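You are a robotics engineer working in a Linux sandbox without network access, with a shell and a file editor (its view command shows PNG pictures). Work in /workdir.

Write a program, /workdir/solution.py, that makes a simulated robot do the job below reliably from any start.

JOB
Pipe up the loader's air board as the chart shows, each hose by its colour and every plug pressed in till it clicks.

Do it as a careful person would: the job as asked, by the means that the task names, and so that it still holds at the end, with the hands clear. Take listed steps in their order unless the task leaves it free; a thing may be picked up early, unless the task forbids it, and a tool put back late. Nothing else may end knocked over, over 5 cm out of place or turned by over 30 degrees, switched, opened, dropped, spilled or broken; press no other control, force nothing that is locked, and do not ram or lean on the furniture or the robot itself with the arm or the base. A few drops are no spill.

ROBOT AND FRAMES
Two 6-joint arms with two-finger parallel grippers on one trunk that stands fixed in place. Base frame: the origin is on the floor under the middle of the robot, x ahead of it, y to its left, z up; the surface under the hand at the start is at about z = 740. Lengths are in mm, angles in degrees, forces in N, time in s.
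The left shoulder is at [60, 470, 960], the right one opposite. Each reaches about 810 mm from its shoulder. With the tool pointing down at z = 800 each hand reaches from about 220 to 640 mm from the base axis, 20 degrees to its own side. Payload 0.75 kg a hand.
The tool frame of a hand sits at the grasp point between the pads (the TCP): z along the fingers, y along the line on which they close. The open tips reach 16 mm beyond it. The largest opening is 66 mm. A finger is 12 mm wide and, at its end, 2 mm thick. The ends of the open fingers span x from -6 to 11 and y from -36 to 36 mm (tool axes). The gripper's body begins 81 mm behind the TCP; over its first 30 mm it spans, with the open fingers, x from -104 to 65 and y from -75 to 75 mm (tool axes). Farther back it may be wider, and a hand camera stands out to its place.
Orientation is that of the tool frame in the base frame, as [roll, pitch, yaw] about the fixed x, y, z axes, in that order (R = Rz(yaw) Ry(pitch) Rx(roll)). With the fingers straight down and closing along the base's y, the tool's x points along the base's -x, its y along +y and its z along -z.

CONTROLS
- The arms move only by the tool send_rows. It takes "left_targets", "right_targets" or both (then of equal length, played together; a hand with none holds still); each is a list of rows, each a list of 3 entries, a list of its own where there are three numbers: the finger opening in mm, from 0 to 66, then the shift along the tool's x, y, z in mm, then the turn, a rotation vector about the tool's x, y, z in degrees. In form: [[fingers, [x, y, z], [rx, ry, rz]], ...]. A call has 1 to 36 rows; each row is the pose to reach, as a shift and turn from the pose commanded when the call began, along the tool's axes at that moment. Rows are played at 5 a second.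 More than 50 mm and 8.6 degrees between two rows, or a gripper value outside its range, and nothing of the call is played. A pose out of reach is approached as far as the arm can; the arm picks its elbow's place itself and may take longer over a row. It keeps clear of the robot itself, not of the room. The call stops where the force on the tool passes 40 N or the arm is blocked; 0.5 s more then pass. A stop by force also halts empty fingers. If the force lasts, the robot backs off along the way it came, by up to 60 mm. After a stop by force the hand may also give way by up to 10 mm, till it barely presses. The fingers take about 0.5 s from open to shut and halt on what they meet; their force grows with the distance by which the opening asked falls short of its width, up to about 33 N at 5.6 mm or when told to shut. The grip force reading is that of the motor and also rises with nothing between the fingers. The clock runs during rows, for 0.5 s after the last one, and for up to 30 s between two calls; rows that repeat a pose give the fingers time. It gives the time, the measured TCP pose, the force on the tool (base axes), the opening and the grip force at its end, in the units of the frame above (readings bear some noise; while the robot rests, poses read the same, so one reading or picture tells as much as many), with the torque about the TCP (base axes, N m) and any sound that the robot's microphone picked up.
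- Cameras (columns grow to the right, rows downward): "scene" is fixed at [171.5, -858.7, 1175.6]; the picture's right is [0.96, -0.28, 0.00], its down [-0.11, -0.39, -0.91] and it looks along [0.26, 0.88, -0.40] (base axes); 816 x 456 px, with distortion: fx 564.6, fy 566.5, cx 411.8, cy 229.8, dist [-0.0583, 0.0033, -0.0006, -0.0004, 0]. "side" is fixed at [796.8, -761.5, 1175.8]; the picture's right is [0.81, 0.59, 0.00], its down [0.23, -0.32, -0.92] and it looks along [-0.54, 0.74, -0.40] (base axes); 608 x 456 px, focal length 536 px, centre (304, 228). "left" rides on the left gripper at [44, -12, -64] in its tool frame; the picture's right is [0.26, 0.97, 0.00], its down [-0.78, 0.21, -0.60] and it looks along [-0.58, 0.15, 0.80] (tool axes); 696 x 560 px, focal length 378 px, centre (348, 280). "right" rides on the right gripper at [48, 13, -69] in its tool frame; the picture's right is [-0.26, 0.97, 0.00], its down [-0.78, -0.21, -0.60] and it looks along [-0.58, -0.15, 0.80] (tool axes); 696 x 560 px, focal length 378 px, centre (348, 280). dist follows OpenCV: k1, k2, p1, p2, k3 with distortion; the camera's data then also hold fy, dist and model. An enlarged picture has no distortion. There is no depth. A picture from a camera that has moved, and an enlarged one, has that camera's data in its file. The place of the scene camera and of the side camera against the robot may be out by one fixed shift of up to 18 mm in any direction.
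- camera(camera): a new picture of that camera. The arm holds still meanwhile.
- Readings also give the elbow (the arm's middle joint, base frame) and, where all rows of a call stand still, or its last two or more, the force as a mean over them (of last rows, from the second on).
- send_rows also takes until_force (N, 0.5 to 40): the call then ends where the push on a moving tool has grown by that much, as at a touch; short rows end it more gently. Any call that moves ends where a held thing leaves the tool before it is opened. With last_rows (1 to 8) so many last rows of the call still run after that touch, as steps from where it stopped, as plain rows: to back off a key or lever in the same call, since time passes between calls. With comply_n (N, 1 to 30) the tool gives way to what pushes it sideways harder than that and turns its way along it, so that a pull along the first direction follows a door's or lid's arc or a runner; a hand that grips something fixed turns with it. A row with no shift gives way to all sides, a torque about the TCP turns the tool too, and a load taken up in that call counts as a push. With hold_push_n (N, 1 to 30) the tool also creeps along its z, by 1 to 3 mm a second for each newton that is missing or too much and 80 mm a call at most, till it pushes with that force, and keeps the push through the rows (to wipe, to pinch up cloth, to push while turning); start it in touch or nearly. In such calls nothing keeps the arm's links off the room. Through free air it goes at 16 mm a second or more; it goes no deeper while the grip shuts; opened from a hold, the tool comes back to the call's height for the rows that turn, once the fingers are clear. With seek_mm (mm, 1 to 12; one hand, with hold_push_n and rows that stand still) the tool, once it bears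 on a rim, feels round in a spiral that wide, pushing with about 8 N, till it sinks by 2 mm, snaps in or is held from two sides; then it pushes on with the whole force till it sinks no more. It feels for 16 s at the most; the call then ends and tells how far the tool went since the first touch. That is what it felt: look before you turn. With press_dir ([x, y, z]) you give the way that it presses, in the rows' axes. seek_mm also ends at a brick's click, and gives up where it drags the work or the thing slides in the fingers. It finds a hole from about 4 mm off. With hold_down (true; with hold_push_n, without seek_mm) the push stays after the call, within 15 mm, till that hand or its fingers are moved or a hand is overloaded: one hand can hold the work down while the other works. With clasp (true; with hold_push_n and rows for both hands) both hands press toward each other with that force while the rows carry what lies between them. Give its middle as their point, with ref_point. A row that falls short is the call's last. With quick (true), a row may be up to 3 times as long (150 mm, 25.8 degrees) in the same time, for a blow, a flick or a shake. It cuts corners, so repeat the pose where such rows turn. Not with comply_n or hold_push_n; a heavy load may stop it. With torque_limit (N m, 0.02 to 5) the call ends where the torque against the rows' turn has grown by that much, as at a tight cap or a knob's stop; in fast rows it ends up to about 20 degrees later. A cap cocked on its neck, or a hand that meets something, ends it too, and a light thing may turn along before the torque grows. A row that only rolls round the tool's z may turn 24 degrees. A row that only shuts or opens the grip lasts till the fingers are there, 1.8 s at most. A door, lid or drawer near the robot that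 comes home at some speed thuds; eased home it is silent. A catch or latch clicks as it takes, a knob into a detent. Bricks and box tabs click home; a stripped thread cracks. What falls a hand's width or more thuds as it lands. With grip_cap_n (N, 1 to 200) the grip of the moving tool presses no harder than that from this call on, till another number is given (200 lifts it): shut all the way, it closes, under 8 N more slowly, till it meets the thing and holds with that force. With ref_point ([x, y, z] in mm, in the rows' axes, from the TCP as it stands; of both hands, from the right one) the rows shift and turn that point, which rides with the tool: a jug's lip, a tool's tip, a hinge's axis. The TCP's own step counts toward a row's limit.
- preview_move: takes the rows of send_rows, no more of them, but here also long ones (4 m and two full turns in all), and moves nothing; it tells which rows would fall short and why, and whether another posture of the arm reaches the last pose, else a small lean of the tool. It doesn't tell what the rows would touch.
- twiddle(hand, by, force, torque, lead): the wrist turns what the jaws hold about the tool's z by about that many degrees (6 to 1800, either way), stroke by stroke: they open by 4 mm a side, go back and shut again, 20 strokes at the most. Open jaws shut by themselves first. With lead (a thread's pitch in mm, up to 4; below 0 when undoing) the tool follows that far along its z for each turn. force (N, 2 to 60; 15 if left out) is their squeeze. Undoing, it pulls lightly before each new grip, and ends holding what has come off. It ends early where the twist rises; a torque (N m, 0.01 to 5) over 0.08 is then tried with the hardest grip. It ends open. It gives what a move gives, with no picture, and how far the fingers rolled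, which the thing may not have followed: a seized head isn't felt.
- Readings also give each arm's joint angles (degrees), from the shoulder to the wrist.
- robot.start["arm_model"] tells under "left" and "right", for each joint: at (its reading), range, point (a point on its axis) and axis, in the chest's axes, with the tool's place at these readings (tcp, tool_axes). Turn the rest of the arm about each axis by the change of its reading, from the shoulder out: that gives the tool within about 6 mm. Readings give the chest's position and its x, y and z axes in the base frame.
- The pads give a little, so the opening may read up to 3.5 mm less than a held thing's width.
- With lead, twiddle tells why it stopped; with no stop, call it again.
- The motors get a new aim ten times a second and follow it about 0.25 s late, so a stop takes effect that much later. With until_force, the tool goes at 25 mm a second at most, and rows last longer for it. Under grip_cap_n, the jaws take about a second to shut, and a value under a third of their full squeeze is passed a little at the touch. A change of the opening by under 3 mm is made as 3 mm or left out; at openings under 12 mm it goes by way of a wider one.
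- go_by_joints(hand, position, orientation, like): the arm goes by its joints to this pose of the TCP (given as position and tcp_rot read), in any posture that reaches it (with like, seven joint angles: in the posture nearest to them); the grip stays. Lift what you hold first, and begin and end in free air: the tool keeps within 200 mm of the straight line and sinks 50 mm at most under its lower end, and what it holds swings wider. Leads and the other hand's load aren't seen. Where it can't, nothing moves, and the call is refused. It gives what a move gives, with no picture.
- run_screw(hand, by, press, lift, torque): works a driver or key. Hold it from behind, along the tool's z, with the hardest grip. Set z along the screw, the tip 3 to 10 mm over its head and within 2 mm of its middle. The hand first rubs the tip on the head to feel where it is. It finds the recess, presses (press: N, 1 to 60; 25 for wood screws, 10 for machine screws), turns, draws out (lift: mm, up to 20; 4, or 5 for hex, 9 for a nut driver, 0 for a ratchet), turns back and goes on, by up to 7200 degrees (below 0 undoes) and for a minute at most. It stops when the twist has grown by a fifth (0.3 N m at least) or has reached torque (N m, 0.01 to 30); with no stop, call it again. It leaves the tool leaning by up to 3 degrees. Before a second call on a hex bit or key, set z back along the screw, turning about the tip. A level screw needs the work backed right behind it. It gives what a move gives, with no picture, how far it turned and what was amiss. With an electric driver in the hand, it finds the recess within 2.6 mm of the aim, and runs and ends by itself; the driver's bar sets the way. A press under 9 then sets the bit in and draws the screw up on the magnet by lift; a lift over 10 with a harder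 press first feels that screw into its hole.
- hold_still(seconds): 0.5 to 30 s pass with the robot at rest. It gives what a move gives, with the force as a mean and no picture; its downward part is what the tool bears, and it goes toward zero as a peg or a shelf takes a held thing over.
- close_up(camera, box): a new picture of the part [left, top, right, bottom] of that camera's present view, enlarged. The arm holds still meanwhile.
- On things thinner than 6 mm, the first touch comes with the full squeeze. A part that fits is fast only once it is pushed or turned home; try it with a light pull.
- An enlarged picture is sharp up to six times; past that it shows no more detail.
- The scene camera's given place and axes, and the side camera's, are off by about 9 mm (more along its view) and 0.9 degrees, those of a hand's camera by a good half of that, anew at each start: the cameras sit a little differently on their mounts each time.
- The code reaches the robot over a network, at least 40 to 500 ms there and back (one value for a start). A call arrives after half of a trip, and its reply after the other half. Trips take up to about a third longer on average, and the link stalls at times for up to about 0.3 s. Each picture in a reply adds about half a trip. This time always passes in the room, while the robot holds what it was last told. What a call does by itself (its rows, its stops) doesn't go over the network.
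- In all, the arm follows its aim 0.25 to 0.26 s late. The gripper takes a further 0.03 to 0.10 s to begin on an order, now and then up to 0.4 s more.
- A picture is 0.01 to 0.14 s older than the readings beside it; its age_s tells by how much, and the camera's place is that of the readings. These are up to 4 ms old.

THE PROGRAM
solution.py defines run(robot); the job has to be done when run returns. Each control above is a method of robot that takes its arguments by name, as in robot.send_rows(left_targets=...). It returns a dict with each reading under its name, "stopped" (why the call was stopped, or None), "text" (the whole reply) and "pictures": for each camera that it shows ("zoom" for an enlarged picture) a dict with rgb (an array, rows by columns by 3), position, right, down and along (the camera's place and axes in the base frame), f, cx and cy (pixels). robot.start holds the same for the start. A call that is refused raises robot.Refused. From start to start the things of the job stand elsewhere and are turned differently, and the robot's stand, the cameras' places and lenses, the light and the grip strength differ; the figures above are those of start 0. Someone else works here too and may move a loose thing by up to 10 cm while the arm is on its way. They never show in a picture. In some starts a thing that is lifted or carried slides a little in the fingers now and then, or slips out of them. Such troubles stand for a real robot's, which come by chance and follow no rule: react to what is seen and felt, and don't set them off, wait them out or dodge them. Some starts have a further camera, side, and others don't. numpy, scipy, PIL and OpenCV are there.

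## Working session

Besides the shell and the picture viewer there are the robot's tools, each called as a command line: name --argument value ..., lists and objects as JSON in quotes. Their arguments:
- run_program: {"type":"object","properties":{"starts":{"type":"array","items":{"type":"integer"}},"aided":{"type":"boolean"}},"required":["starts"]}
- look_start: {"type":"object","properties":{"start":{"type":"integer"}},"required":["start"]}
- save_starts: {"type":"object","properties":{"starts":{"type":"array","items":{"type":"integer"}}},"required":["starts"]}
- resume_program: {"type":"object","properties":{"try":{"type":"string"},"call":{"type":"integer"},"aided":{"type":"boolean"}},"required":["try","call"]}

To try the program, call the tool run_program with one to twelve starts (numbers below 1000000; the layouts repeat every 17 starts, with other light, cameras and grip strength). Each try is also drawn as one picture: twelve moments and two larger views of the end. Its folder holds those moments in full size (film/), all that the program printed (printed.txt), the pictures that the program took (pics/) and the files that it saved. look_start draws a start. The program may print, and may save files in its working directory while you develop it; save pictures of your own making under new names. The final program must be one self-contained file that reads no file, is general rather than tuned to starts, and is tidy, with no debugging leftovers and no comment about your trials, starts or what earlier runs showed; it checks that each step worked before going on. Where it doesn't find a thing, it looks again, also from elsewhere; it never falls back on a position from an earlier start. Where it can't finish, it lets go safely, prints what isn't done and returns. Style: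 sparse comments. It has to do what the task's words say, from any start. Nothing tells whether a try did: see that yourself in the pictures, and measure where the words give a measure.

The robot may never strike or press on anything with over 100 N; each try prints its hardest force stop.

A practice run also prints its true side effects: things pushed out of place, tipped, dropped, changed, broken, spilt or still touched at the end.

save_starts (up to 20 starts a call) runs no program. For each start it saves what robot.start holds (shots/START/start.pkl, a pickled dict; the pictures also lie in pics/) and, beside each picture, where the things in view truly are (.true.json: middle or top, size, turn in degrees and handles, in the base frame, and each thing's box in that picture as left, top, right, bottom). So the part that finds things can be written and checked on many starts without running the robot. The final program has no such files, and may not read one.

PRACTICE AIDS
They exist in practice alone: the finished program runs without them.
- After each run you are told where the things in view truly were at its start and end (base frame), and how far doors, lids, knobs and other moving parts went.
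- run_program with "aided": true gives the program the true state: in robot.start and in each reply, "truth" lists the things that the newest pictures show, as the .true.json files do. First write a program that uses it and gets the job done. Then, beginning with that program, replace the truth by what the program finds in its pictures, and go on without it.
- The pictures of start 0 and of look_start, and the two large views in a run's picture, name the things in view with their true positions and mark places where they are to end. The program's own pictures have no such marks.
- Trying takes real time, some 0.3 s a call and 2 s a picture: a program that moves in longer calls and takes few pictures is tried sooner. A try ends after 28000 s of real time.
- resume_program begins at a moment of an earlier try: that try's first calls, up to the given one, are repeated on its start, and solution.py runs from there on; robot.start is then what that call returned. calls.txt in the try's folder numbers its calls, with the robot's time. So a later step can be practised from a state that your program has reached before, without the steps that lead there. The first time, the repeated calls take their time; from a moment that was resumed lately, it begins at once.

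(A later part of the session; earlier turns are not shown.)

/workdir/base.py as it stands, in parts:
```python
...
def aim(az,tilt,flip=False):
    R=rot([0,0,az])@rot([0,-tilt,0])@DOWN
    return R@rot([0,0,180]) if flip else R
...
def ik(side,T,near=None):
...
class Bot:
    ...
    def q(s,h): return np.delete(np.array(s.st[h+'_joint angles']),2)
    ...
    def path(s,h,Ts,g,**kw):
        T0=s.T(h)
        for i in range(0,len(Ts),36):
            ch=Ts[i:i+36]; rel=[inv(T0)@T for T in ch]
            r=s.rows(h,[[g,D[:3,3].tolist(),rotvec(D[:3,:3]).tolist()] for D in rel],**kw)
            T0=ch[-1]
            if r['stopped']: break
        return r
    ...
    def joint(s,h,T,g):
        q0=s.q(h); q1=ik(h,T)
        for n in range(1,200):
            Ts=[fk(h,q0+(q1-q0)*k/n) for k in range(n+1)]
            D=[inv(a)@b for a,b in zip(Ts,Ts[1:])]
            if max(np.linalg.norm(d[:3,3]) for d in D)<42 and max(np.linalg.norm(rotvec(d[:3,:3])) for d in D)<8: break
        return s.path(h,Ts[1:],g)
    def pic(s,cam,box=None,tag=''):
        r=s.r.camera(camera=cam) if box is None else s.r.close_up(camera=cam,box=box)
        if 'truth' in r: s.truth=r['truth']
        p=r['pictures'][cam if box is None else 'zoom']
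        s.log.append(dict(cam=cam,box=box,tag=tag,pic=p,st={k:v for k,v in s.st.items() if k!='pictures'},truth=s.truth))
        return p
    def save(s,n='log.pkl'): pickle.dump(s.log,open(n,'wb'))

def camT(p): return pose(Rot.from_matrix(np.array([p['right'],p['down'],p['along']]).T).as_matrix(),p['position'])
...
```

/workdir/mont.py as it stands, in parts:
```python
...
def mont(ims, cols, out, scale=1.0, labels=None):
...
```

```bash
cd /workdir; mkdir -p src; cat > src/a_geom.py <<'E'
"""Pipe up the loader's air board: five coloured hoses, ten push-in plugs.

The board serves as a target from which each hand camera finds its true pose.
A plug is gripped at a slant, stood upright by a roll of the wrist, brought over
its port by sight and pressed in till it clicks.  Units: mm, degrees, N.
"""
import cv2
import numpy as np
from scipy.optimize import least_squares
from scipy.spatial.transform import Rotation

inv = np.linalg.inv
norm = np.linalg.norm
EX, EY, EZ = np.eye(3)


def rot(vector):
    return cv2.Rodrigues(np.radians(np.asarray(vector, float)))[0]


def rotvec(R):
    return Rotation.from_matrix(R).as_rotvec(degrees=True)


def pose(R, p):
    T = np.eye(4)
    T[:3, :3], T[:3, 3] = R, p
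    return T


def nudge(x):
    """The pose of a shift x[:3] and a turn x[3:]."""
    return pose(rot(x[3:6]), x[:3])


def gap(A, B):
    """Shift and turn from pose A to pose B, in A's axes."""
    D = inv(A) @ B
    return np.r_[D[:3, 3], rotvec(D[:3, :3])]


def shifted(T, by):
    return pose(T[:3, :3], T[:3, 3] + by)


def carry(T, points):
    return np.asarray(points, float) @ T[:3, :3].T + T[:3, 3]


def unit(v):
    return v / (norm(v, axis=-1, keepdims=True) + 1e-12)


def angle(a, b):
    return np.degrees(np.arccos(np.clip(unit(a) @ unit(b), -1, 1)))


def turn_onto(a, b):
    """The least turn that takes direction a to direction b."""
    return rot(unit(np.cross(a, b)) * angle(a, b))


def across(axis):
    u = unit(np.cross(axis, EZ if abs(axis[2]) < 0.8 else EX))
    return u, np.cross(axis, u)
E
cat > src/b_view.py <<'E'
from a_geom import *  #DEV


class View:
    """A picture and the pose of its camera."""

    def __init__(self, picture, T, gain=1.0):
        self.rgb = cv2.GaussianBlur((picture["rgb"] * gain).astype(np.float32), (0, 0), 0.8)
        self.f = picture["f"]
        self.centre = np.array([picture["cx"], picture["cy"]]) - 0.5
        self.T = T
        self.free = np.ones(self.rgb.shape[:2], np.uint8)

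    @property
    def eye(self):
        return self.T[:3, 3]

    def project(self, points, T=None):
        T = self.T if T is None else T
        local = (points - T[:3, 3]) @ T[:3, :3]
        return self.centre + self.f * local[..., :2] / np.maximum(local[..., 2:], 1.0)

    def rays(self, pixels):
        xy = (np.asarray(pixels, float) - self.centre) / self.f
        return xy @ self.T[:3, :2].T + self.T[:3, 2]

    def on_level(self, pixels, z):
        rays = self.rays(pixels)
        return self.eye + rays * (z - self.eye[2]) / np.minimum(rays[..., 2:], -1e-3)

    def depth(self, points):
        return (points - self.eye) @ self.T[:3, 2]

    def sees(self, pixels):
        return sample(self.free, pixels, cv2.INTER_NEAREST) > 0

    def fill(self, mask, corners, value):
        """Paint the outline of a convex solid."""
        corners = corners[self.depth(corners) > 2]
        if len(corners) > 2:
            hull = cv2.convexHull(np.clip(self.project(corners), -3e4, 3e4).round().astype(np.int32))
            cv2.fillConvexPoly(mask, hull, value)


def sample(image, pixels, how=cv2.INTER_LINEAR):
    grid = pixels.reshape(len(pixels), -1, 2).astype(np.float32)
    return cv2.remap(image, grid, None, how).reshape(pixels.shape[:-1] + image.shape[2:])


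def edge_peaks(view, pixels, normals, tints, reach):
    """Offsets and strengths of the steps along each normal at which its tint falls."""
    steps = np.arange(-reach - 2, reach + 3)
    lines = pixels[:, None] + normals[:, None] * steps[:, None]
    colours = sample(view.rgb, lines)
    signal = np.einsum("nkc,nc->nk", colours, tints)
    light = colours.mean(2)
    fall = signal[:, :-2] - signal[:, 2:]
    a, b, c = fall[:, :-2], fall[:, 1:-1], fall[:, 2:]
    free = view.sees(lines)
    contrast = b / (light[:, 2:-2] + 25)
    peak = (b > a) & (b >= c) & (contrast > 0.03) & free[:, :-4] & free[:, 4:]
    offsets = steps[2:-2] + np.clip(0.5 * (c - a) / np.maximum(2 * b - a - c, 1e-6), -0.5, 0.5)
    return offsets, peak * contrast ** 2 / (contrast ** 2 + 0.1 ** 2)


def fit_outline(view, outline, x, spread, reaches, x_prior=None):
    """Move the parameters x till a model's outline lies on the picture's edges.

    outline(x) gives (draw, normals, tints); draw(x) gives the outline's pixels.
    Returns x, its information matrix and, for each outline point, how well it
    met an edge (nan where it is hidden).
    """
    x = np.array(x, float)
    x_prior = x.copy() if x_prior is None else x_prior
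    prior = np.diag(1 / np.square(spread, dtype=float))
    for reach in reaches:
        draw, normals, tints = outline(x)
        if len(normals) < 8:
            return x, 0 * prior, np.zeros(1)
        pixels = draw(x)
        J = np.stack([((draw(x + d) - pixels) * normals).sum(1) for d in np.eye(len(x)) * 1e-3], 1) * 1e3
        offsets, strength = edge_peaks(view, pixels, normals, tints, reach)
        rows, dx = np.arange(len(pixels)), np.zeros(len(x))
        for width in np.maximum(reach * np.array([0.7, 0.5, 0.35, 0.25, 0.2]), 0.7):
            merit = strength / (1 + ((offsets - (J @ dx)[:, None]) / width) ** 2 / 2) ** 2
            best = merit.argmax(1)
            weight = merit[rows, best] / max(1.0, width) ** 2
            info = J.T @ (J * weight[:, None])
            dx = np.linalg.solve(info + prior, J.T @ (weight * offsets[rows, best]) + prior @ (x_prior - x))
        x += dx
    return x, info, np.where(view.sees(pixels), merit[rows, best], np.nan)
E
cat > bm.py <<'E'
import sys; sys.path.insert(0,'/workdir/src')
from b_view import *
import pickle
from base import camT
PY=np.array([270,175,90,45,0,-45,-90,-160,-205,-280.])
LIGHT=np.ones(3)/3; WARM=np.array([.6,.2,-.8])
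P0=dict(hh=5,R=11,rb=4.25,lx0=-35,lx1=-17,lw=20,zp=-38,zt=-44,px0=-53,px1=75,py=328,sx0=-44,sx1=66,sy=318,sr=5,bz=0,**{f'y{i}':PY[i] for i in range(10)})
def model(p):
    E=[]  # point, tangent, outward, facing, tint, kind
    def seg(a,b,out,face,tint,n,k):
        a,b=np.array(a,float),np.array(b,float)
        for t in (np.arange(n)+.7)/(n+.4): E.append(np.r_[a+(b-a)*t,unit(b-a),out,face,tint,k])
    for i in range(10):
        c=np.array([0,p[f'y{i}'],0])
        for a in range(0,360,30):
            R=rot([0,0,a]); E.append(np.r_[c+R[:,0]*p['rb']+EZ*p['bz'],R[:,1],R[:,0],EZ,-LIGHT,0])
        for a in range(0,360,60):
            R=rot([0,0,a]); n,t=R[:,0],R[:,1]; m=c+n*p['R']*.866
            seg(m-t*p['R']/2,m+t*p['R']/2,n,-n,WARM,3,1)
            m=m-EZ*p['hh']; seg(m-t*p['R']/2,m+t*p['R']/2,n,n,WARM,3,2)
        c=c-EZ*p['hh']
        for x,s in ((p['lx0'],-1),(p['lx1'],1)): seg(c+[x,-p['lw'],0],c+[x,p['lw'],0],EX*s,EZ,LIGHT,7,3)
        for s in (-1,1): seg(c+[p['lx0'],s*p['lw'],0],c+[p['lx1'],s*p['lw'],0],EY*s,EZ,LIGHT,4,3)
    K=[(p['px0'],-p['py']),(p['px1'],-p['py']),(p['px1'],p['py']),(p['px0'],p['py'])]
    for i,n in enumerate((-EY,EX,EY,-EX)):
        for z,s in ((p['zp'],-1),(p['zt'],1)):
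            seg([*K[i],z],[*K[(i+1)%4],z],n,n*s,-WARM-LIGHT*.5,12 if i%2==0 else 60,4)
    return np.array(E)
BOX=[(-38,16,y-w,y+w,-5) for y,w in ((270,30),(175,30),(0,114),(-182.5,45),(-280,28))]+[(16,64,-105,60,-5),(16,66,248,292,-5),(16,78,160,190,-8),(16,70,-215,-150,-10),(16,75,-290,-270,-10)]
def hidden(eye,X):
    hid=np.zeros(len(X),bool); d=eye-X
    for x0,x1,y0,y1,z1 in BOX:
        a=(np.array([x0,y0,-60])+.6-X)/d; b=(np.array([x1,y1,z1])-[.6,.6,2]-X)/d
        hid|=np.maximum(np.minimum(a,b).max(1),0)<np.maximum(a,b).min(1)
    return hid
def outline_fn(v,E,T0,keep=None):
    def outline(x):
        T=inv(nudge(x))@T0 if 0 else T0@nudge(x)
        X=E[:,:3]; uv=v.project(X,T)
        ok=(((T[:3,3]-X)*E[:,9:12]).sum(1)>0)&((X-T[:3,3])@T[:3,2]>20)&v.sees(uv)&~hidden(T[:3,3],X)
        e=E[ok]; X=e[:,:3]; uv=uv[ok]
        t=unit(v.project(X+e[:,3:6]*.1,T)-uv); n=t[:,::-1]*[1,-1]
        n*=np.sign(((v.project(X+e[:,6:9]*.1,T)-uv)*n).sum(1))[:,None]
        if keep is not None: keep[:]=[ok,uv,n]
        return (lambda y:v.project(X,T0@nudge(y))),n,e[:,12:15]
    return outline
def ports(v):
    s=v.rgb.sum(2)+30; m=((v.rgb[...,0]-v.rgb[...,2])/s>.2)&((v.rgb[...,1]-v.rgb[...,2])/s>.1)
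    cs,h=cv2.findContours(m.astype(np.uint8),cv2.RETR_CCOMP,cv2.CHAIN_APPROX_NONE); out=[]
    for c,k in zip(cs,h[0] if len(cs) else []):
        if k[3]>=0 and cv2.contourArea(c)>15 and .1<cv2.contourArea(c)/cv2.contourArea(cs[k[3]])<.5: out.append(c[:,0].mean(0))
    return np.array(out).reshape(-1,2)
def track(v,E):
    uv=ports(v); T0=v.T
    if len(uv):
        X=np.c_[PY*0,PY,PY*0]; r=unit(v.rays(uv)); m=unit(X-v.eye); best=None
        for a in r:
            for b in m:
                if angle(a,b)<8:
                    R=turn_onto(a,b); c=np.minimum(norm((r@R.T)[:,None]-m,axis=2).min(1)*57,2).sum()+angle(a,b)*.5
                    if best is None or c<best[0]: best=(c,R)
        if best: T0=pose(best[1]@T0[:3,:3],T0[:3,3])
    keep=[]
    x,info,met=fit_outline(v,outline_fn(v,E,T0,keep),np.zeros(6),[10,10,10,3,3,3],[int(20*v.f/378),12,8,5,3,3] if v.f<1000 else [30,20,12,8,5,3,3])
    v.T=T0@nudge(x); return info,met,keep
def show(v,keep,met):
    im=np.clip(v.rgb[...,::-1],0,255).astype(np.uint8).copy()
    for p,m in zip(keep[1],met): cv2.circle(im,tuple((p*8).astype(int)),12,(0,255,0) if m>.3 else (0,0,255),-1,16,3)
    return im
E
cat > t1.py <<'E'
from bm import *; from mont import *
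np.set_printoptions(precision=2,suppress=True,linewidth=200)
L=pickle.load(open('runs/004_start9/log.pkl','rb'))
E=model(P0)
v=View(L[1]['pic'],camT(L[1]['pic'])); a=v.on_level(ports(v),784); v=View(L[3]['pic'],camT(L[3]['pic'])); b=v.on_level(ports(v),784)
a=a[a[:,1].argmin()];b=b[b[:,1].argmax()]; y=unit(b-a); B=pose(np.array([np.cross(y,EZ),y,EZ]).T,a+(b-a)*280/550); print(B)
ims=[];V=[]
for l in L[1:]:
    if l['cam']=='side' or 'dist' in l['pic']: continue
    v=View(l['pic'],inv(B)@camT(l['pic'])); T0=v.T
    info,met,keep=track(v,E); print(l['cam'],gap(T0,v.T),np.nansum(met),len(met)); ims.append(show(v,keep,met)); V.append(v)
pickle.dump(V,open('tmp/V.pkl','wb'))
mont([ims[i] for i in (3,5,9,16,17,18)],3,'tmp/a.png',.8)
E
python3 t1.py
```

```text
[[  1.    -0.01   0.   531.62]
 [  0.01   1.     0.    52.2 ]
 [ -0.     0.     1.   784.  ]
 [  0.     0.     0.     1.  ]]
scene [ 5.16 -3.63  7.3  -0.28 -0.35 -0.04] 101.63617817393786 270
scene [ 6.2  -5.11  5.84 -0.37 -0.38  0.05] 116.20609517729214 318
scene [-0.62 -4.62  4.02 -0.32  0.03  0.06] 82.3161177562672 208
left [12.63 17.59 19.51  3.52  0.96  1.47] 110.10324645371415 324
left [12.36 18.97 19.44  3.79  1.01  1.53] 30.198225822106142 110
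left [12.84 18.   19.52  4.41  1.45  1.35] 96.46592041891999 365
left [ 1.83 10.68  0.13  1.02  3.1   2.61] 19.27355324981815 163
left [-10.05   4.88   3.87   1.07  -4.33  -0.89] 51.25308489777096 377
left [-25.81   6.74   5.93   1.77   0.08  -0.36] 38.78006955971661 172
right [-11.82  12.53   9.97   2.82   1.54  -3.76] 129.2280023697067 458
right [-9.92 -1.27  7.14 -0.99  0.77 -3.44] 59.822300702749416 221
right [-11.92  14.21  11.04   3.38   1.41  -3.38] 101.21573839309544 416
right [-10.76  14.54  10.06   3.3    1.11  -3.37] 46.33189438317212 234
left [-7.37  3.12 -4.83 -0.18  0.07  0.29] 4.009326859615246 32
left [-0.34  1.    0.89 -0.2  -0.11  0.04] 2.902674705996709 20
left [ 0. -0.  0.  0. -0.  0.] 0.0 14
left [ -5.22   0.78 -10.07  -3.5    3.22  -1.46] 8.87981374681468 98
left [11.42 -0.17  3.93  0.71 -4.24 -0.47] 7.586194416610093 77
left [ 0.38  2.71  6.36  2.65 -0.82  2.59] 4.820265942782673 45
```

View /workdir/tmp/a.png

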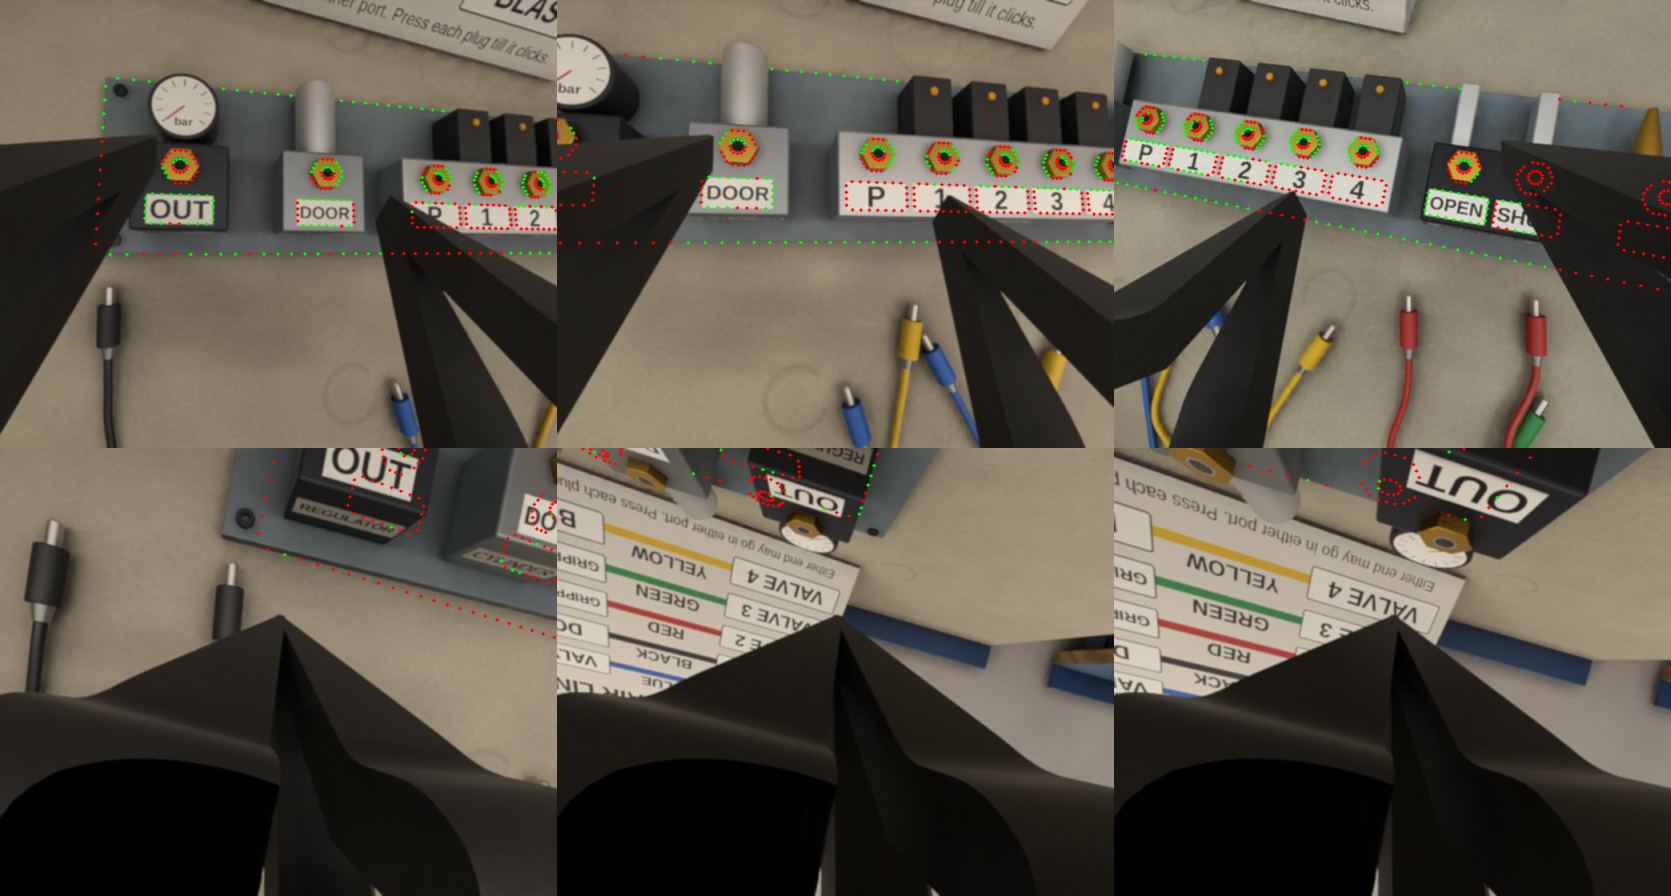

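```bash
cd /workdir; cat > solution.py <<'E'
import sys; sys.path.insert(0,'/workdir')
from base import *
def run(robot):
    b=Bot(robot); rng=np.random.default_rng(0)
    y0=52 if robot.start['pictures']['scene']['position'][2]>1700 else -45
    b.joint('left',pose(aim(0,0),[330,450,1050]),66)
    for h,s in [('right',-1),('left',1)]:
        for flip in (True,False):
            b.joint(h,pose(aim(-s*10,30,flip),[400,s*300,980]),66)
            n=0
            while n<(10 if flip else 16):
                az=-s*rng.uniform(-25,40); tilt=rng.uniform(25,75) if flip else rng.uniform(0,60); d=rng.uniform(80,220) if flip else rng.uniform(50,160)
                R=aim(az,tilt,flip); look=R@rot([0,-20 if flip else -5,0])[:,2]
                tgt=np.array([530,y0+s*rng.uniform(-50,260),784.]); p=tgt-look*(d+70)-R@[44,0,-64]
                T=pose(R,p); q=ik(h,T)
                if q is None or p[2]<(880 if flip else 835) or abs(q[3])>165 or abs(q[5])>165 or q[4]<15 or q[1]>66 or carry_low(T)<790: continue
                b.joint(h,T,66); b.rows(h,[[66,[0,0,0],[0,0,0]]]*8); b.pic(h); n+=1
            if flip:
                b.joint(h,pose(aim(0,35,True),[520,y0+s*480,850]),66)
                for g in (66,40,25,12):
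                    b.rows(h,[[g,[0,0,0],[0,0,0]]]*4); b.pic(h,tag='fing')
                b.joint(h,pose(aim(-s*10,30,flip),[400,s*300,980]),66)
        b.joint(h,pose(aim(0,0),[330,s*450,1050]),66)
    b.save()
def carry_low(T): return (T@[-110,0,-100,1])[2]
E
```

```text
(no output)
```

run_program --starts '[9,0]' --aided true

```text
start 9: the program ran to its end; ended at 317 s after 187 calls; force stops 0; side effects: none; picture: runs/007_start9/film.png
truly, at the start (base frame, mm): blue air hose middle [284.0, 75.0, 746.0]; blue hose plug middle [352.0, 146.0, 747.0], turned -73.0 degrees; blue hose plug middle [388.0, 81.0, 748.0], turned -62.0 degrees; black air hose middle [338.0, 416.0, 744.0]; black hose plug middle [432.0, 466.0, 747.0], turned -89.0 degrees; black hose plug middle [433.0, 370.0, 747.0], turned -89.0 degrees; red air hose middle [328.0, -142.0, 749.0]; red hose plug middle [413.0, -92.0, 747.0], turned -79.0 degrees; red hose plug middle [431.0, -186.0, 747.0], turned -80.0 degrees; green air hose middle [257.0, -202.0, 744.0]; green hose plug middle [362.0, -192.0, 747.0], turned -112.0 degrees; green hose plug middle [327.0, -281.0, 747.0], turned -112.0 degrees; yellow air hose middle [303.0, 66.0, 744.0]; yellow hose plug middle [409.0, 102.0, 747.0], turned -100.0 degrees; yellow hose plug middle [377.0, -21.0, 747.0], turned -115.0 degrees
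truly, at the end (base frame, mm): blue air hose middle [284.0, 75.0, 746.0]; blue hose plug middle [352.0, 146.0, 747.0], turned -73.0 degrees; blue hose plug middle [388.0, 81.0, 748.0], turned -62.0 degrees; black air hose middle [338.0, 416.0, 744.0]; black hose plug middle [432.0, 466.0, 747.0], turned -89.0 degrees; black hose plug middle [433.0, 370.0, 747.0], turned -89.0 degrees; red air hose middle [328.0, -142.0, 749.0]; red hose plug middle [413.0, -92.0, 747.0], turned -79.0 degrees; red hose plug middle [431.0, -186.0, 747.0], turned -80.0 degrees; green air hose middle [257.0, -202.0, 744.0]; green hose plug middle [362.0, -192.0, 747.0], turned -112.0 degrees; green hose plug middle [327.0, -281.0, 747.0], turned -112.0 degrees; yellow air hose middle [303.0, 66.0, 744.0]; yellow hose plug middle [409.0, 102.0, 747.0], turned -100.0 degrees; yellow hose plug middle [377.0, -21.0, 747.0], turned -115.0 degrees

start 0: the program ran to its end; ended at 361 s after 185 calls; force stops 0; side effects: none; picture: runs/007_start0/film.png
truly, at the start (base frame, mm): blue air hose middle [335.0, 99.0, 744.0]; blue hose plug middle [431.0, 145.0, 747.0], turned -92.0 degrees; blue hose plug middle [428.0, 49.0, 747.0], turned -92.0 degrees; black air hose middle [330.0, 271.0, 744.0]; black hose plug middle [426.0, 318.0, 747.0], turned -91.0 degrees; black hose plug middle [424.0, 222.0, 747.0], turned -91.0 degrees; red air hose middle [249.0, -237.0, 744.0]; red hose plug middle [291.0, -141.0, 748.0], turned -51.0 degrees; red hose plug middle [352.0, -215.0, 747.0], turned -51.0 degrees; green air hose middle [334.0, -367.0, 744.0]; green hose plug middle [430.0, -323.0, 747.0], turned -92.0 degrees; green hose plug middle [426.0, -419.0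, 747.0], turned -92.0 degrees; yellow air hose middle [344.0, -117.0, 744.0]; yellow hose plug middle [430.0, -105.0, 747.0], turned -94.0 degrees; yellow hose plug middle [424.0, -200.0, 747.0], turned -94.0 degrees
truly, at the end (base frame, mm): blue air hose middle [335.0, 99.0, 744.0]; blue hose plug middle [431.0, 145.0, 747.0], turned -92.0 degrees; blue hose plug middle [428.0, 49.0, 747.0], turned -92.0 degrees; black air hose middle [330.0, 271.0, 744.0]; black hose plug middle [426.0, 318.0, 747.0], turned -91.0 degrees; black hose plug middle [424.0, 222.0, 747.0], turned -91.0 degrees; red air hose middle [249.0, -237.0, 744.0]; red hose plug middle [291.0, -141.0, 748.0], turned -51.0 degrees; red hose plug middle [352.0, -215.0, 747.0], turned -51.0 degrees; green air hose middle [334.0, -367.0, 744.0]; green hose plug middle [430.0, -323.0, 747.0], turned -92.0 degrees; green hose plug middle [426.0, -419.0, 747.0], turned -92.0 degrees; yellow air hose middle [344.0, -117.0, 744.0]; yellow hose plug middle [430.0, -105.0, 747.0], turned -94.0 degrees; yellow hose plug middle [424.0, -200.0, 747.0], turned -94.0 degrees
```

```bash
cd /workdir; python3 - <<'E'
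from bm import *; from mont import *
ims=[]
for s in (9,0):
    L=pickle.load(open(f'runs/007_start{s}/log.pkl','rb'))
    F=[l for l in L if l['tag']=='fing']
    print([l['st'][l['cam']+'_opening'] for l in F])
    from base import Bot
    for l in (F[0],F[4]):
        class R: start=l['st']
        print((inv(Bot(R).T(l['cam']))@camT(l['pic'])).round(3))
    ims+=[F[i]['pic']['rgb'][...,::-1] for i in (0,2,6)]
mont(ims,3,'tmp/a.png',.8)
E
```

```text
[66.0, 40.1, 25.2, 11.9, 66.0, 40.1, 25.2, 11.9]
[[-2.5400e-01 -7.7600e-01 -5.7700e-01  4.8413e+01]
 [ 9.6700e-01 -2.0300e-01 -1.5200e-01  1.2887e+01]
 [ 1.0000e-03 -5.9700e-01  8.0300e-01 -6.9618e+01]
 [ 0.0000e+00  0.0000e+00  0.0000e+00  1.0000e+00]]
[[ 2.5800e-01 -7.7600e-01 -5.7600e-01  4.8178e+01]
 [ 9.6600e-01  2.0700e-01  1.5300e-01 -1.2641e+01]
 [ 1.0000e-03 -5.9600e-01  8.0300e-01 -6.9480e+01]
 [ 0.0000e+00  0.0000e+00  0.0000e+00  1.0000e+00]]
[66.0, 40.0, 25.0, 12.0, 66.0, 40.0, 25.0, 12.0]
[[-2.5800e-01 -7.7700e-01 -5.7500e-01  4.7946e+01]
 [ 9.6600e-01 -2.0700e-01 -1.5400e-01  1.2272e+01]
 [ 1.0000e-03 -5.9500e-01  8.0400e-01 -7.0048e+01]
 [ 0.0000e+00  0.0000e+00  0.0000e+00  1.0000e+00]]
[[  0.254  -0.778  -0.575  43.399]
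 [  0.967   0.204   0.151 -11.887]
 [  0.     -0.595   0.804 -63.762]
 [  0.      0.      0.      1.   ]]
```

View /workdir/tmp/a.png

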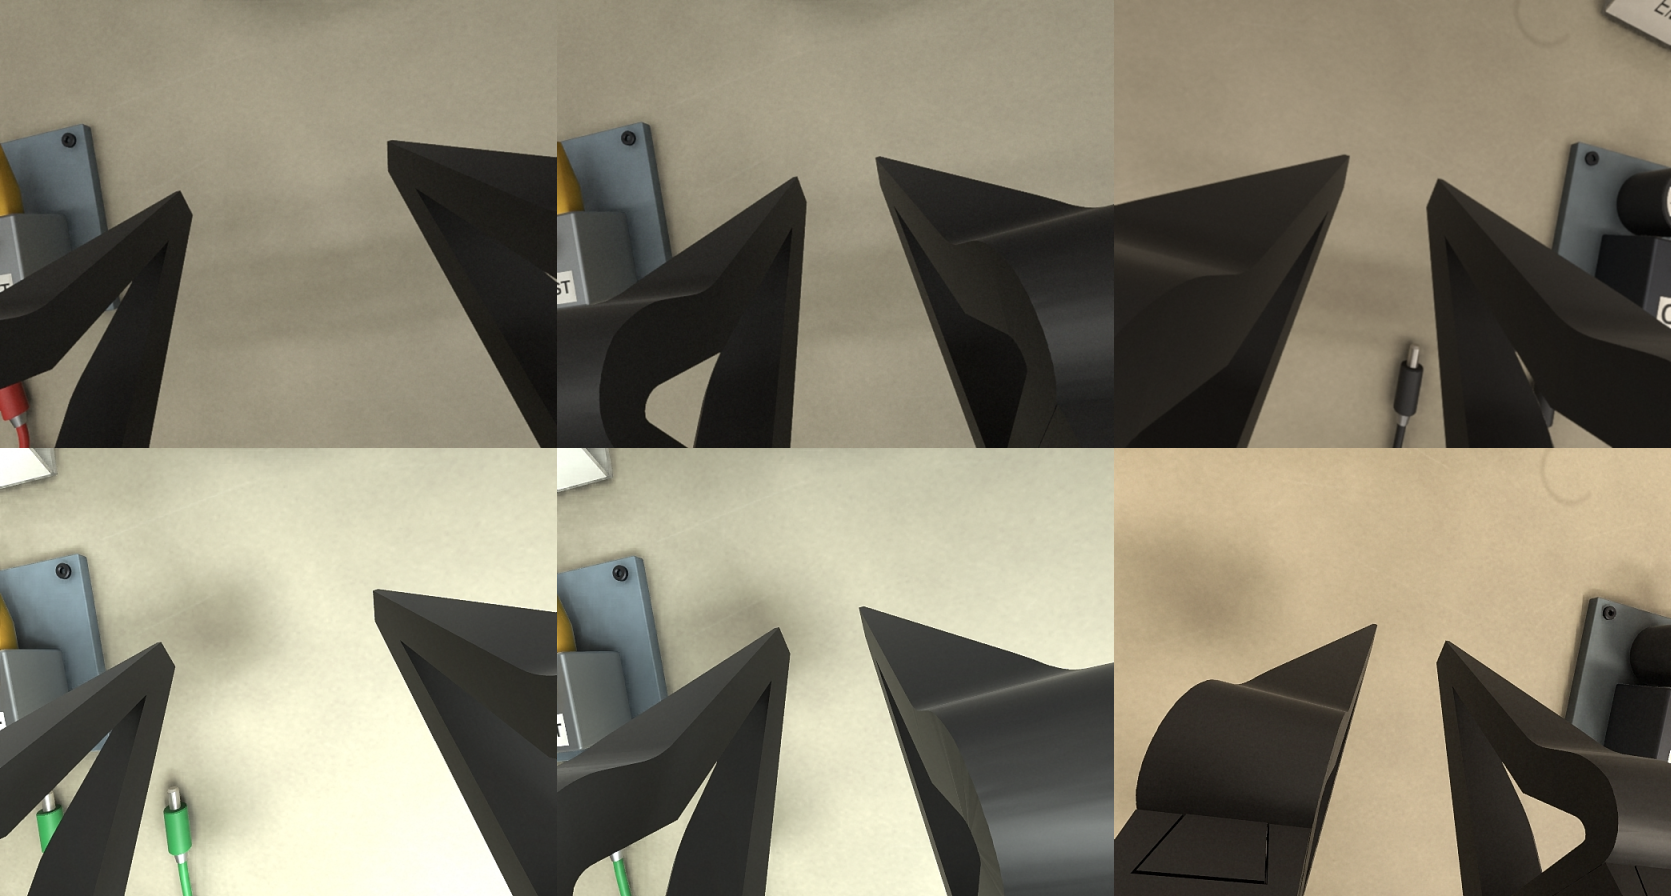

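```bash
cd /workdir; cat > fing.py <<'E'
from bm import *; from mont import *
from base import Bot
from scipy.optimize import minimize
np.set_printoptions(precision=2,suppress=True,linewidth=200)
def toolT(l):
    class R: start=l['st']
    return Bot(R).T(l['cam'])
def tips(v,dark,g):
    n,lab=cv2.connectedComponents(dark.astype(np.uint8)); A=np.zeros((3,3)); b=np.zeros(3)
    for s in (-1,1):
        P=np.array([7.5,s*g/2,16]); seed=v.project(np.array([15,s*(g/2+4),-15.])).astype(int)
        yy,xx=np.nonzero(dark&(lab==np.bincount(lab[max(seed[1]-30,0):seed[1]+30,seed[0]-30:seed[0]+30].ravel())[1:].argmax()+1)); uv=np.c_[xx,yy]
        uv=uv[norm(uv-v.project(P),axis=1)<70]
        d=unit(v.project(P+[1,-s*.9,0])-v.project(P)); c=uv[(uv@d).argmax()]+d*1.5
        r=unit(v.rays(c)); M=np.eye(3)-np.outer(r,r); A+=M; b+=M@P
    return np.linalg.solve(A,b)
if __name__=='__main__':
  D=[]
  for s in (9,0):
    L=pickle.load(open(f'runs/007_start{s}/log.pkl','rb'))
    for l in L:
        if l['tag']!='fing': continue
        g=l['st'][l['cam']+'_opening']; v=View(l['pic'],inv(toolT(l))@camT(l['pic'])); G=v.rgb.mean(2); dark=G<.5*np.percentile(G,80)
        e=tips(v,dark,g); print(s,l['cam'],g,e,v.eye)
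        if g>60: e0=e
        v.T[:3,3]=e0; D.append((v,dark,g))
  def solids(p,g):
    out=[]
    lv=[(16,-2.5,7.5,2),(-40,p[0],p[1],p[2])]
    lv2=[(-40,p[0],p[1],p[2]),(-47,p[0]-3,p[3],p[4]),(-53,p[0]-4,p[5],p[6]),(-60,p[0]-3,p[7],p[8]),(-81,-15,p[9],p[8])]
    for s in (-1,1):
        for k in (lv,lv2): out.append(np.array([(x,s*(g/2+y),z) for z,a,b,t in k for x in (a,b) for y in (0,t)]))
    return out
  def mask(p,v,g):
    m=np.zeros(v.free.shape,np.uint8)
    for c in solids(p,g): v.fill(m,c,1)
    return m
  def cost(p): return sum(((mask(p,v,g)>0)!=dark)[120:].sum() for v,dark,g in D)
  r=minimize(cost,[-20,25,15,28,18,29,20,28,20,20],method='Powell',options=dict(xtol=.02,ftol=.002)); print(r.x,r.fun)
  ims=[]
  for v,dark,g in D[::2]+D[3::4]:
    im=v.rgb[...,::-1].astype(np.uint8).copy(); cv2.drawContours(im,cv2.findContours(mask(r.x,v,g),0,1)[0],-1,(0,0,255),2); ims.append(im)
  mont(ims,4,'tmp/a.png',.5)
E
python3 fing.py
```

```text
9 right 66.0 [ 48.16  10.84 -70.05] [ 48.41  12.89 -69.62]
9 right 40.1 [ 48.04  10.65 -70.  ] [ 48.45  13.01 -69.57]
9 right 25.2 [ 48.01  10.78 -69.99] [ 48.14  12.68 -69.45]
9 right 11.9 [ 47.24  10.49 -68.1 ] [ 48.52  12.81 -69.64]
9 left 66.0 [ 42.97 -10.02 -59.49] [ 48.18 -12.64 -69.48]
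9 left 40.1 [ 42.89  -9.95 -59.44] [ 48.01 -12.63 -69.41]
9 left 25.2 [ 43.37 -10.15 -60.29] [ 48.01 -12.49 -69.41]
9 left 11.9 [ 41.95  -9.81 -57.4 ] [ 48.01 -12.48 -69.42]
0 right 66.0 [ 45.8   15.7  -66.95] [ 47.95  12.27 -70.05]
0 right 40.0 [ 45.76  15.48 -67.12] [ 48.09  12.53 -70.02]
0 right 25.0 [ 46.02  15.69 -67.38] [ 48.13  12.48 -70.17]
0 right 12.0 [ 45.42  15.7  -66.54] [ 47.96  12.45 -70.2 ]Traceback (most recent call last):
  File "/workdir/fing.py", line 24, in <module>
    e=tips(v,dark,g); print(s,l['cam'],g,e,v.eye)
  File "/workdir/fing.py", line 12, in tips
    yy,xx=np.nonzero(dark&(lab==np.bincount(lab[max(seed[1]-30,0):seed[1]+30,seed[0]-30:seed[0]+30].ravel())[1:].argmax()+1)); uv=np.c_[xx,yy]
                                ~~~~~~~~~~~~~~~~~~~~~~~~~~~~~~~~~~~~~~~~~~~~~~~~~~~~~~~~~~~~~~~~~~~~~~~~~~~~~~~~~~~~~~~^^
ValueError: attempt to get argmax of an empty sequence
```

View /workdir/tmp/a.png

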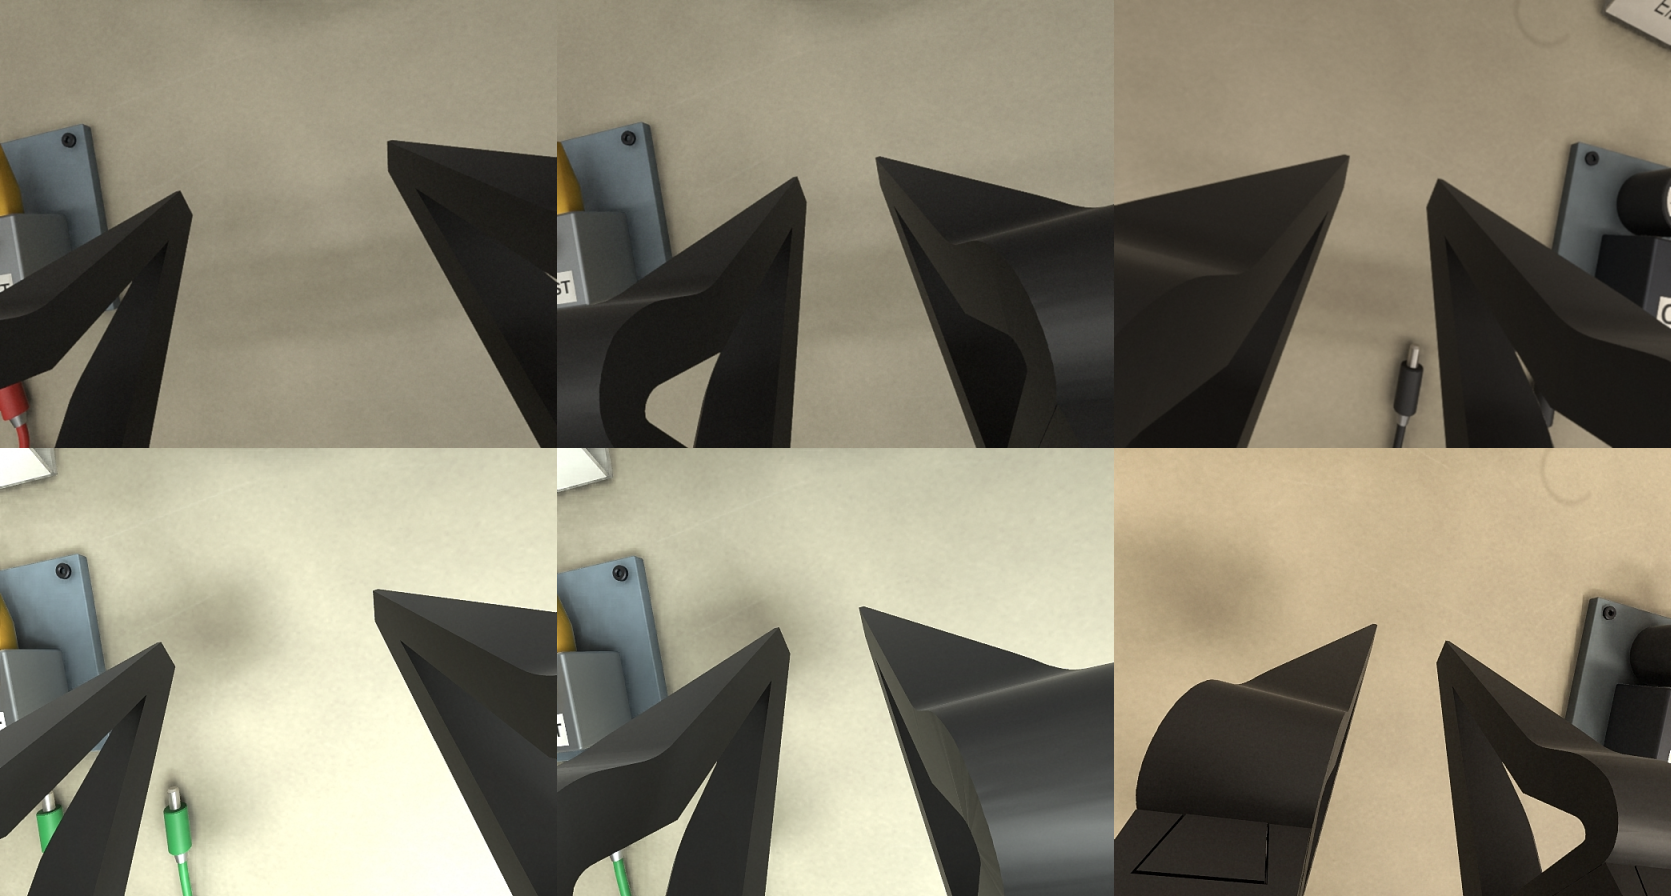

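```bash
cd /workdir; python3 - <<'E'
s=open('fing.py').read()
a=s.index("        P=np.array([7.5"); b=s.index("        uv=uv[norm")
s=s[:a]+"        P=np.array([7.5,s*g/2,16]); yy,xx=np.nonzero(dark&(np.bincount(lab.ravel())[lab]>5000)); uv=np.c_[xx,yy]; r=v.rays(uv); uv=uv[s*(v.eye[1]+r[:,1]*(16-v.eye[2])/r[:,2])>0]\n"+s[b:]
open('fing.py','w').write(s)
E
python3 fing.py | tail -5
```

```text
0 left 66.0 [ 55.94 -19.72 -77.44] [ 43.4  -11.89 -63.76]
0 left 40.0 [ 55.86 -19.82 -77.19] [ 43.28 -11.6  -63.58]
0 left 25.0 [ 56.47 -20.2  -77.93] [ 43.53 -11.7  -63.75]
0 left 12.0 [-1545.45   436.17  3001.85] [ 43.56 -11.72 -63.47]
[ -9.75  21.59  21.    25.67  19.    30.44  24.15  17.02  27.63 -15.09] 569187
```

View /workdir/tmp/a.png

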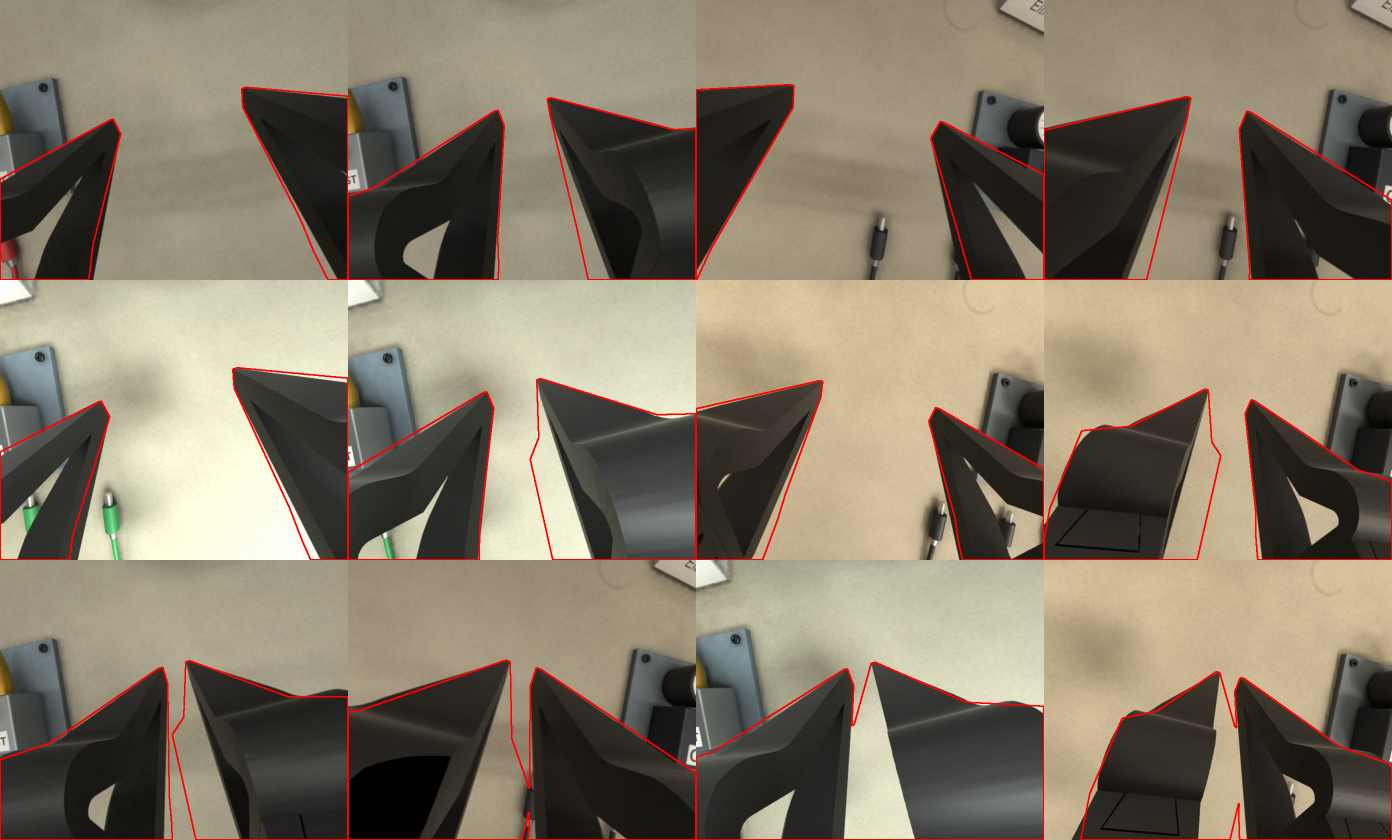

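```bash
cd /workdir; sed -i 's/for x in (a,b) for y in (0,t)\]/for x in (a,b) for y in (p[9]*(16-z)\/56,t)]/; s/(-81,-15,p\[9\],p\[8\])/(-81,-15,17,p[8])/; s/\[-20,25,15,28,18,29,20,28,20,20\]/[-17,22,21,28,22,30,24,27,27,4]/' fing.py; python3 fing.py | tail -1
```

```text
[-23.    19.99  23.91  27.15  23.93  27.44  25.56  10.41  22.81   5.95] 389420
```

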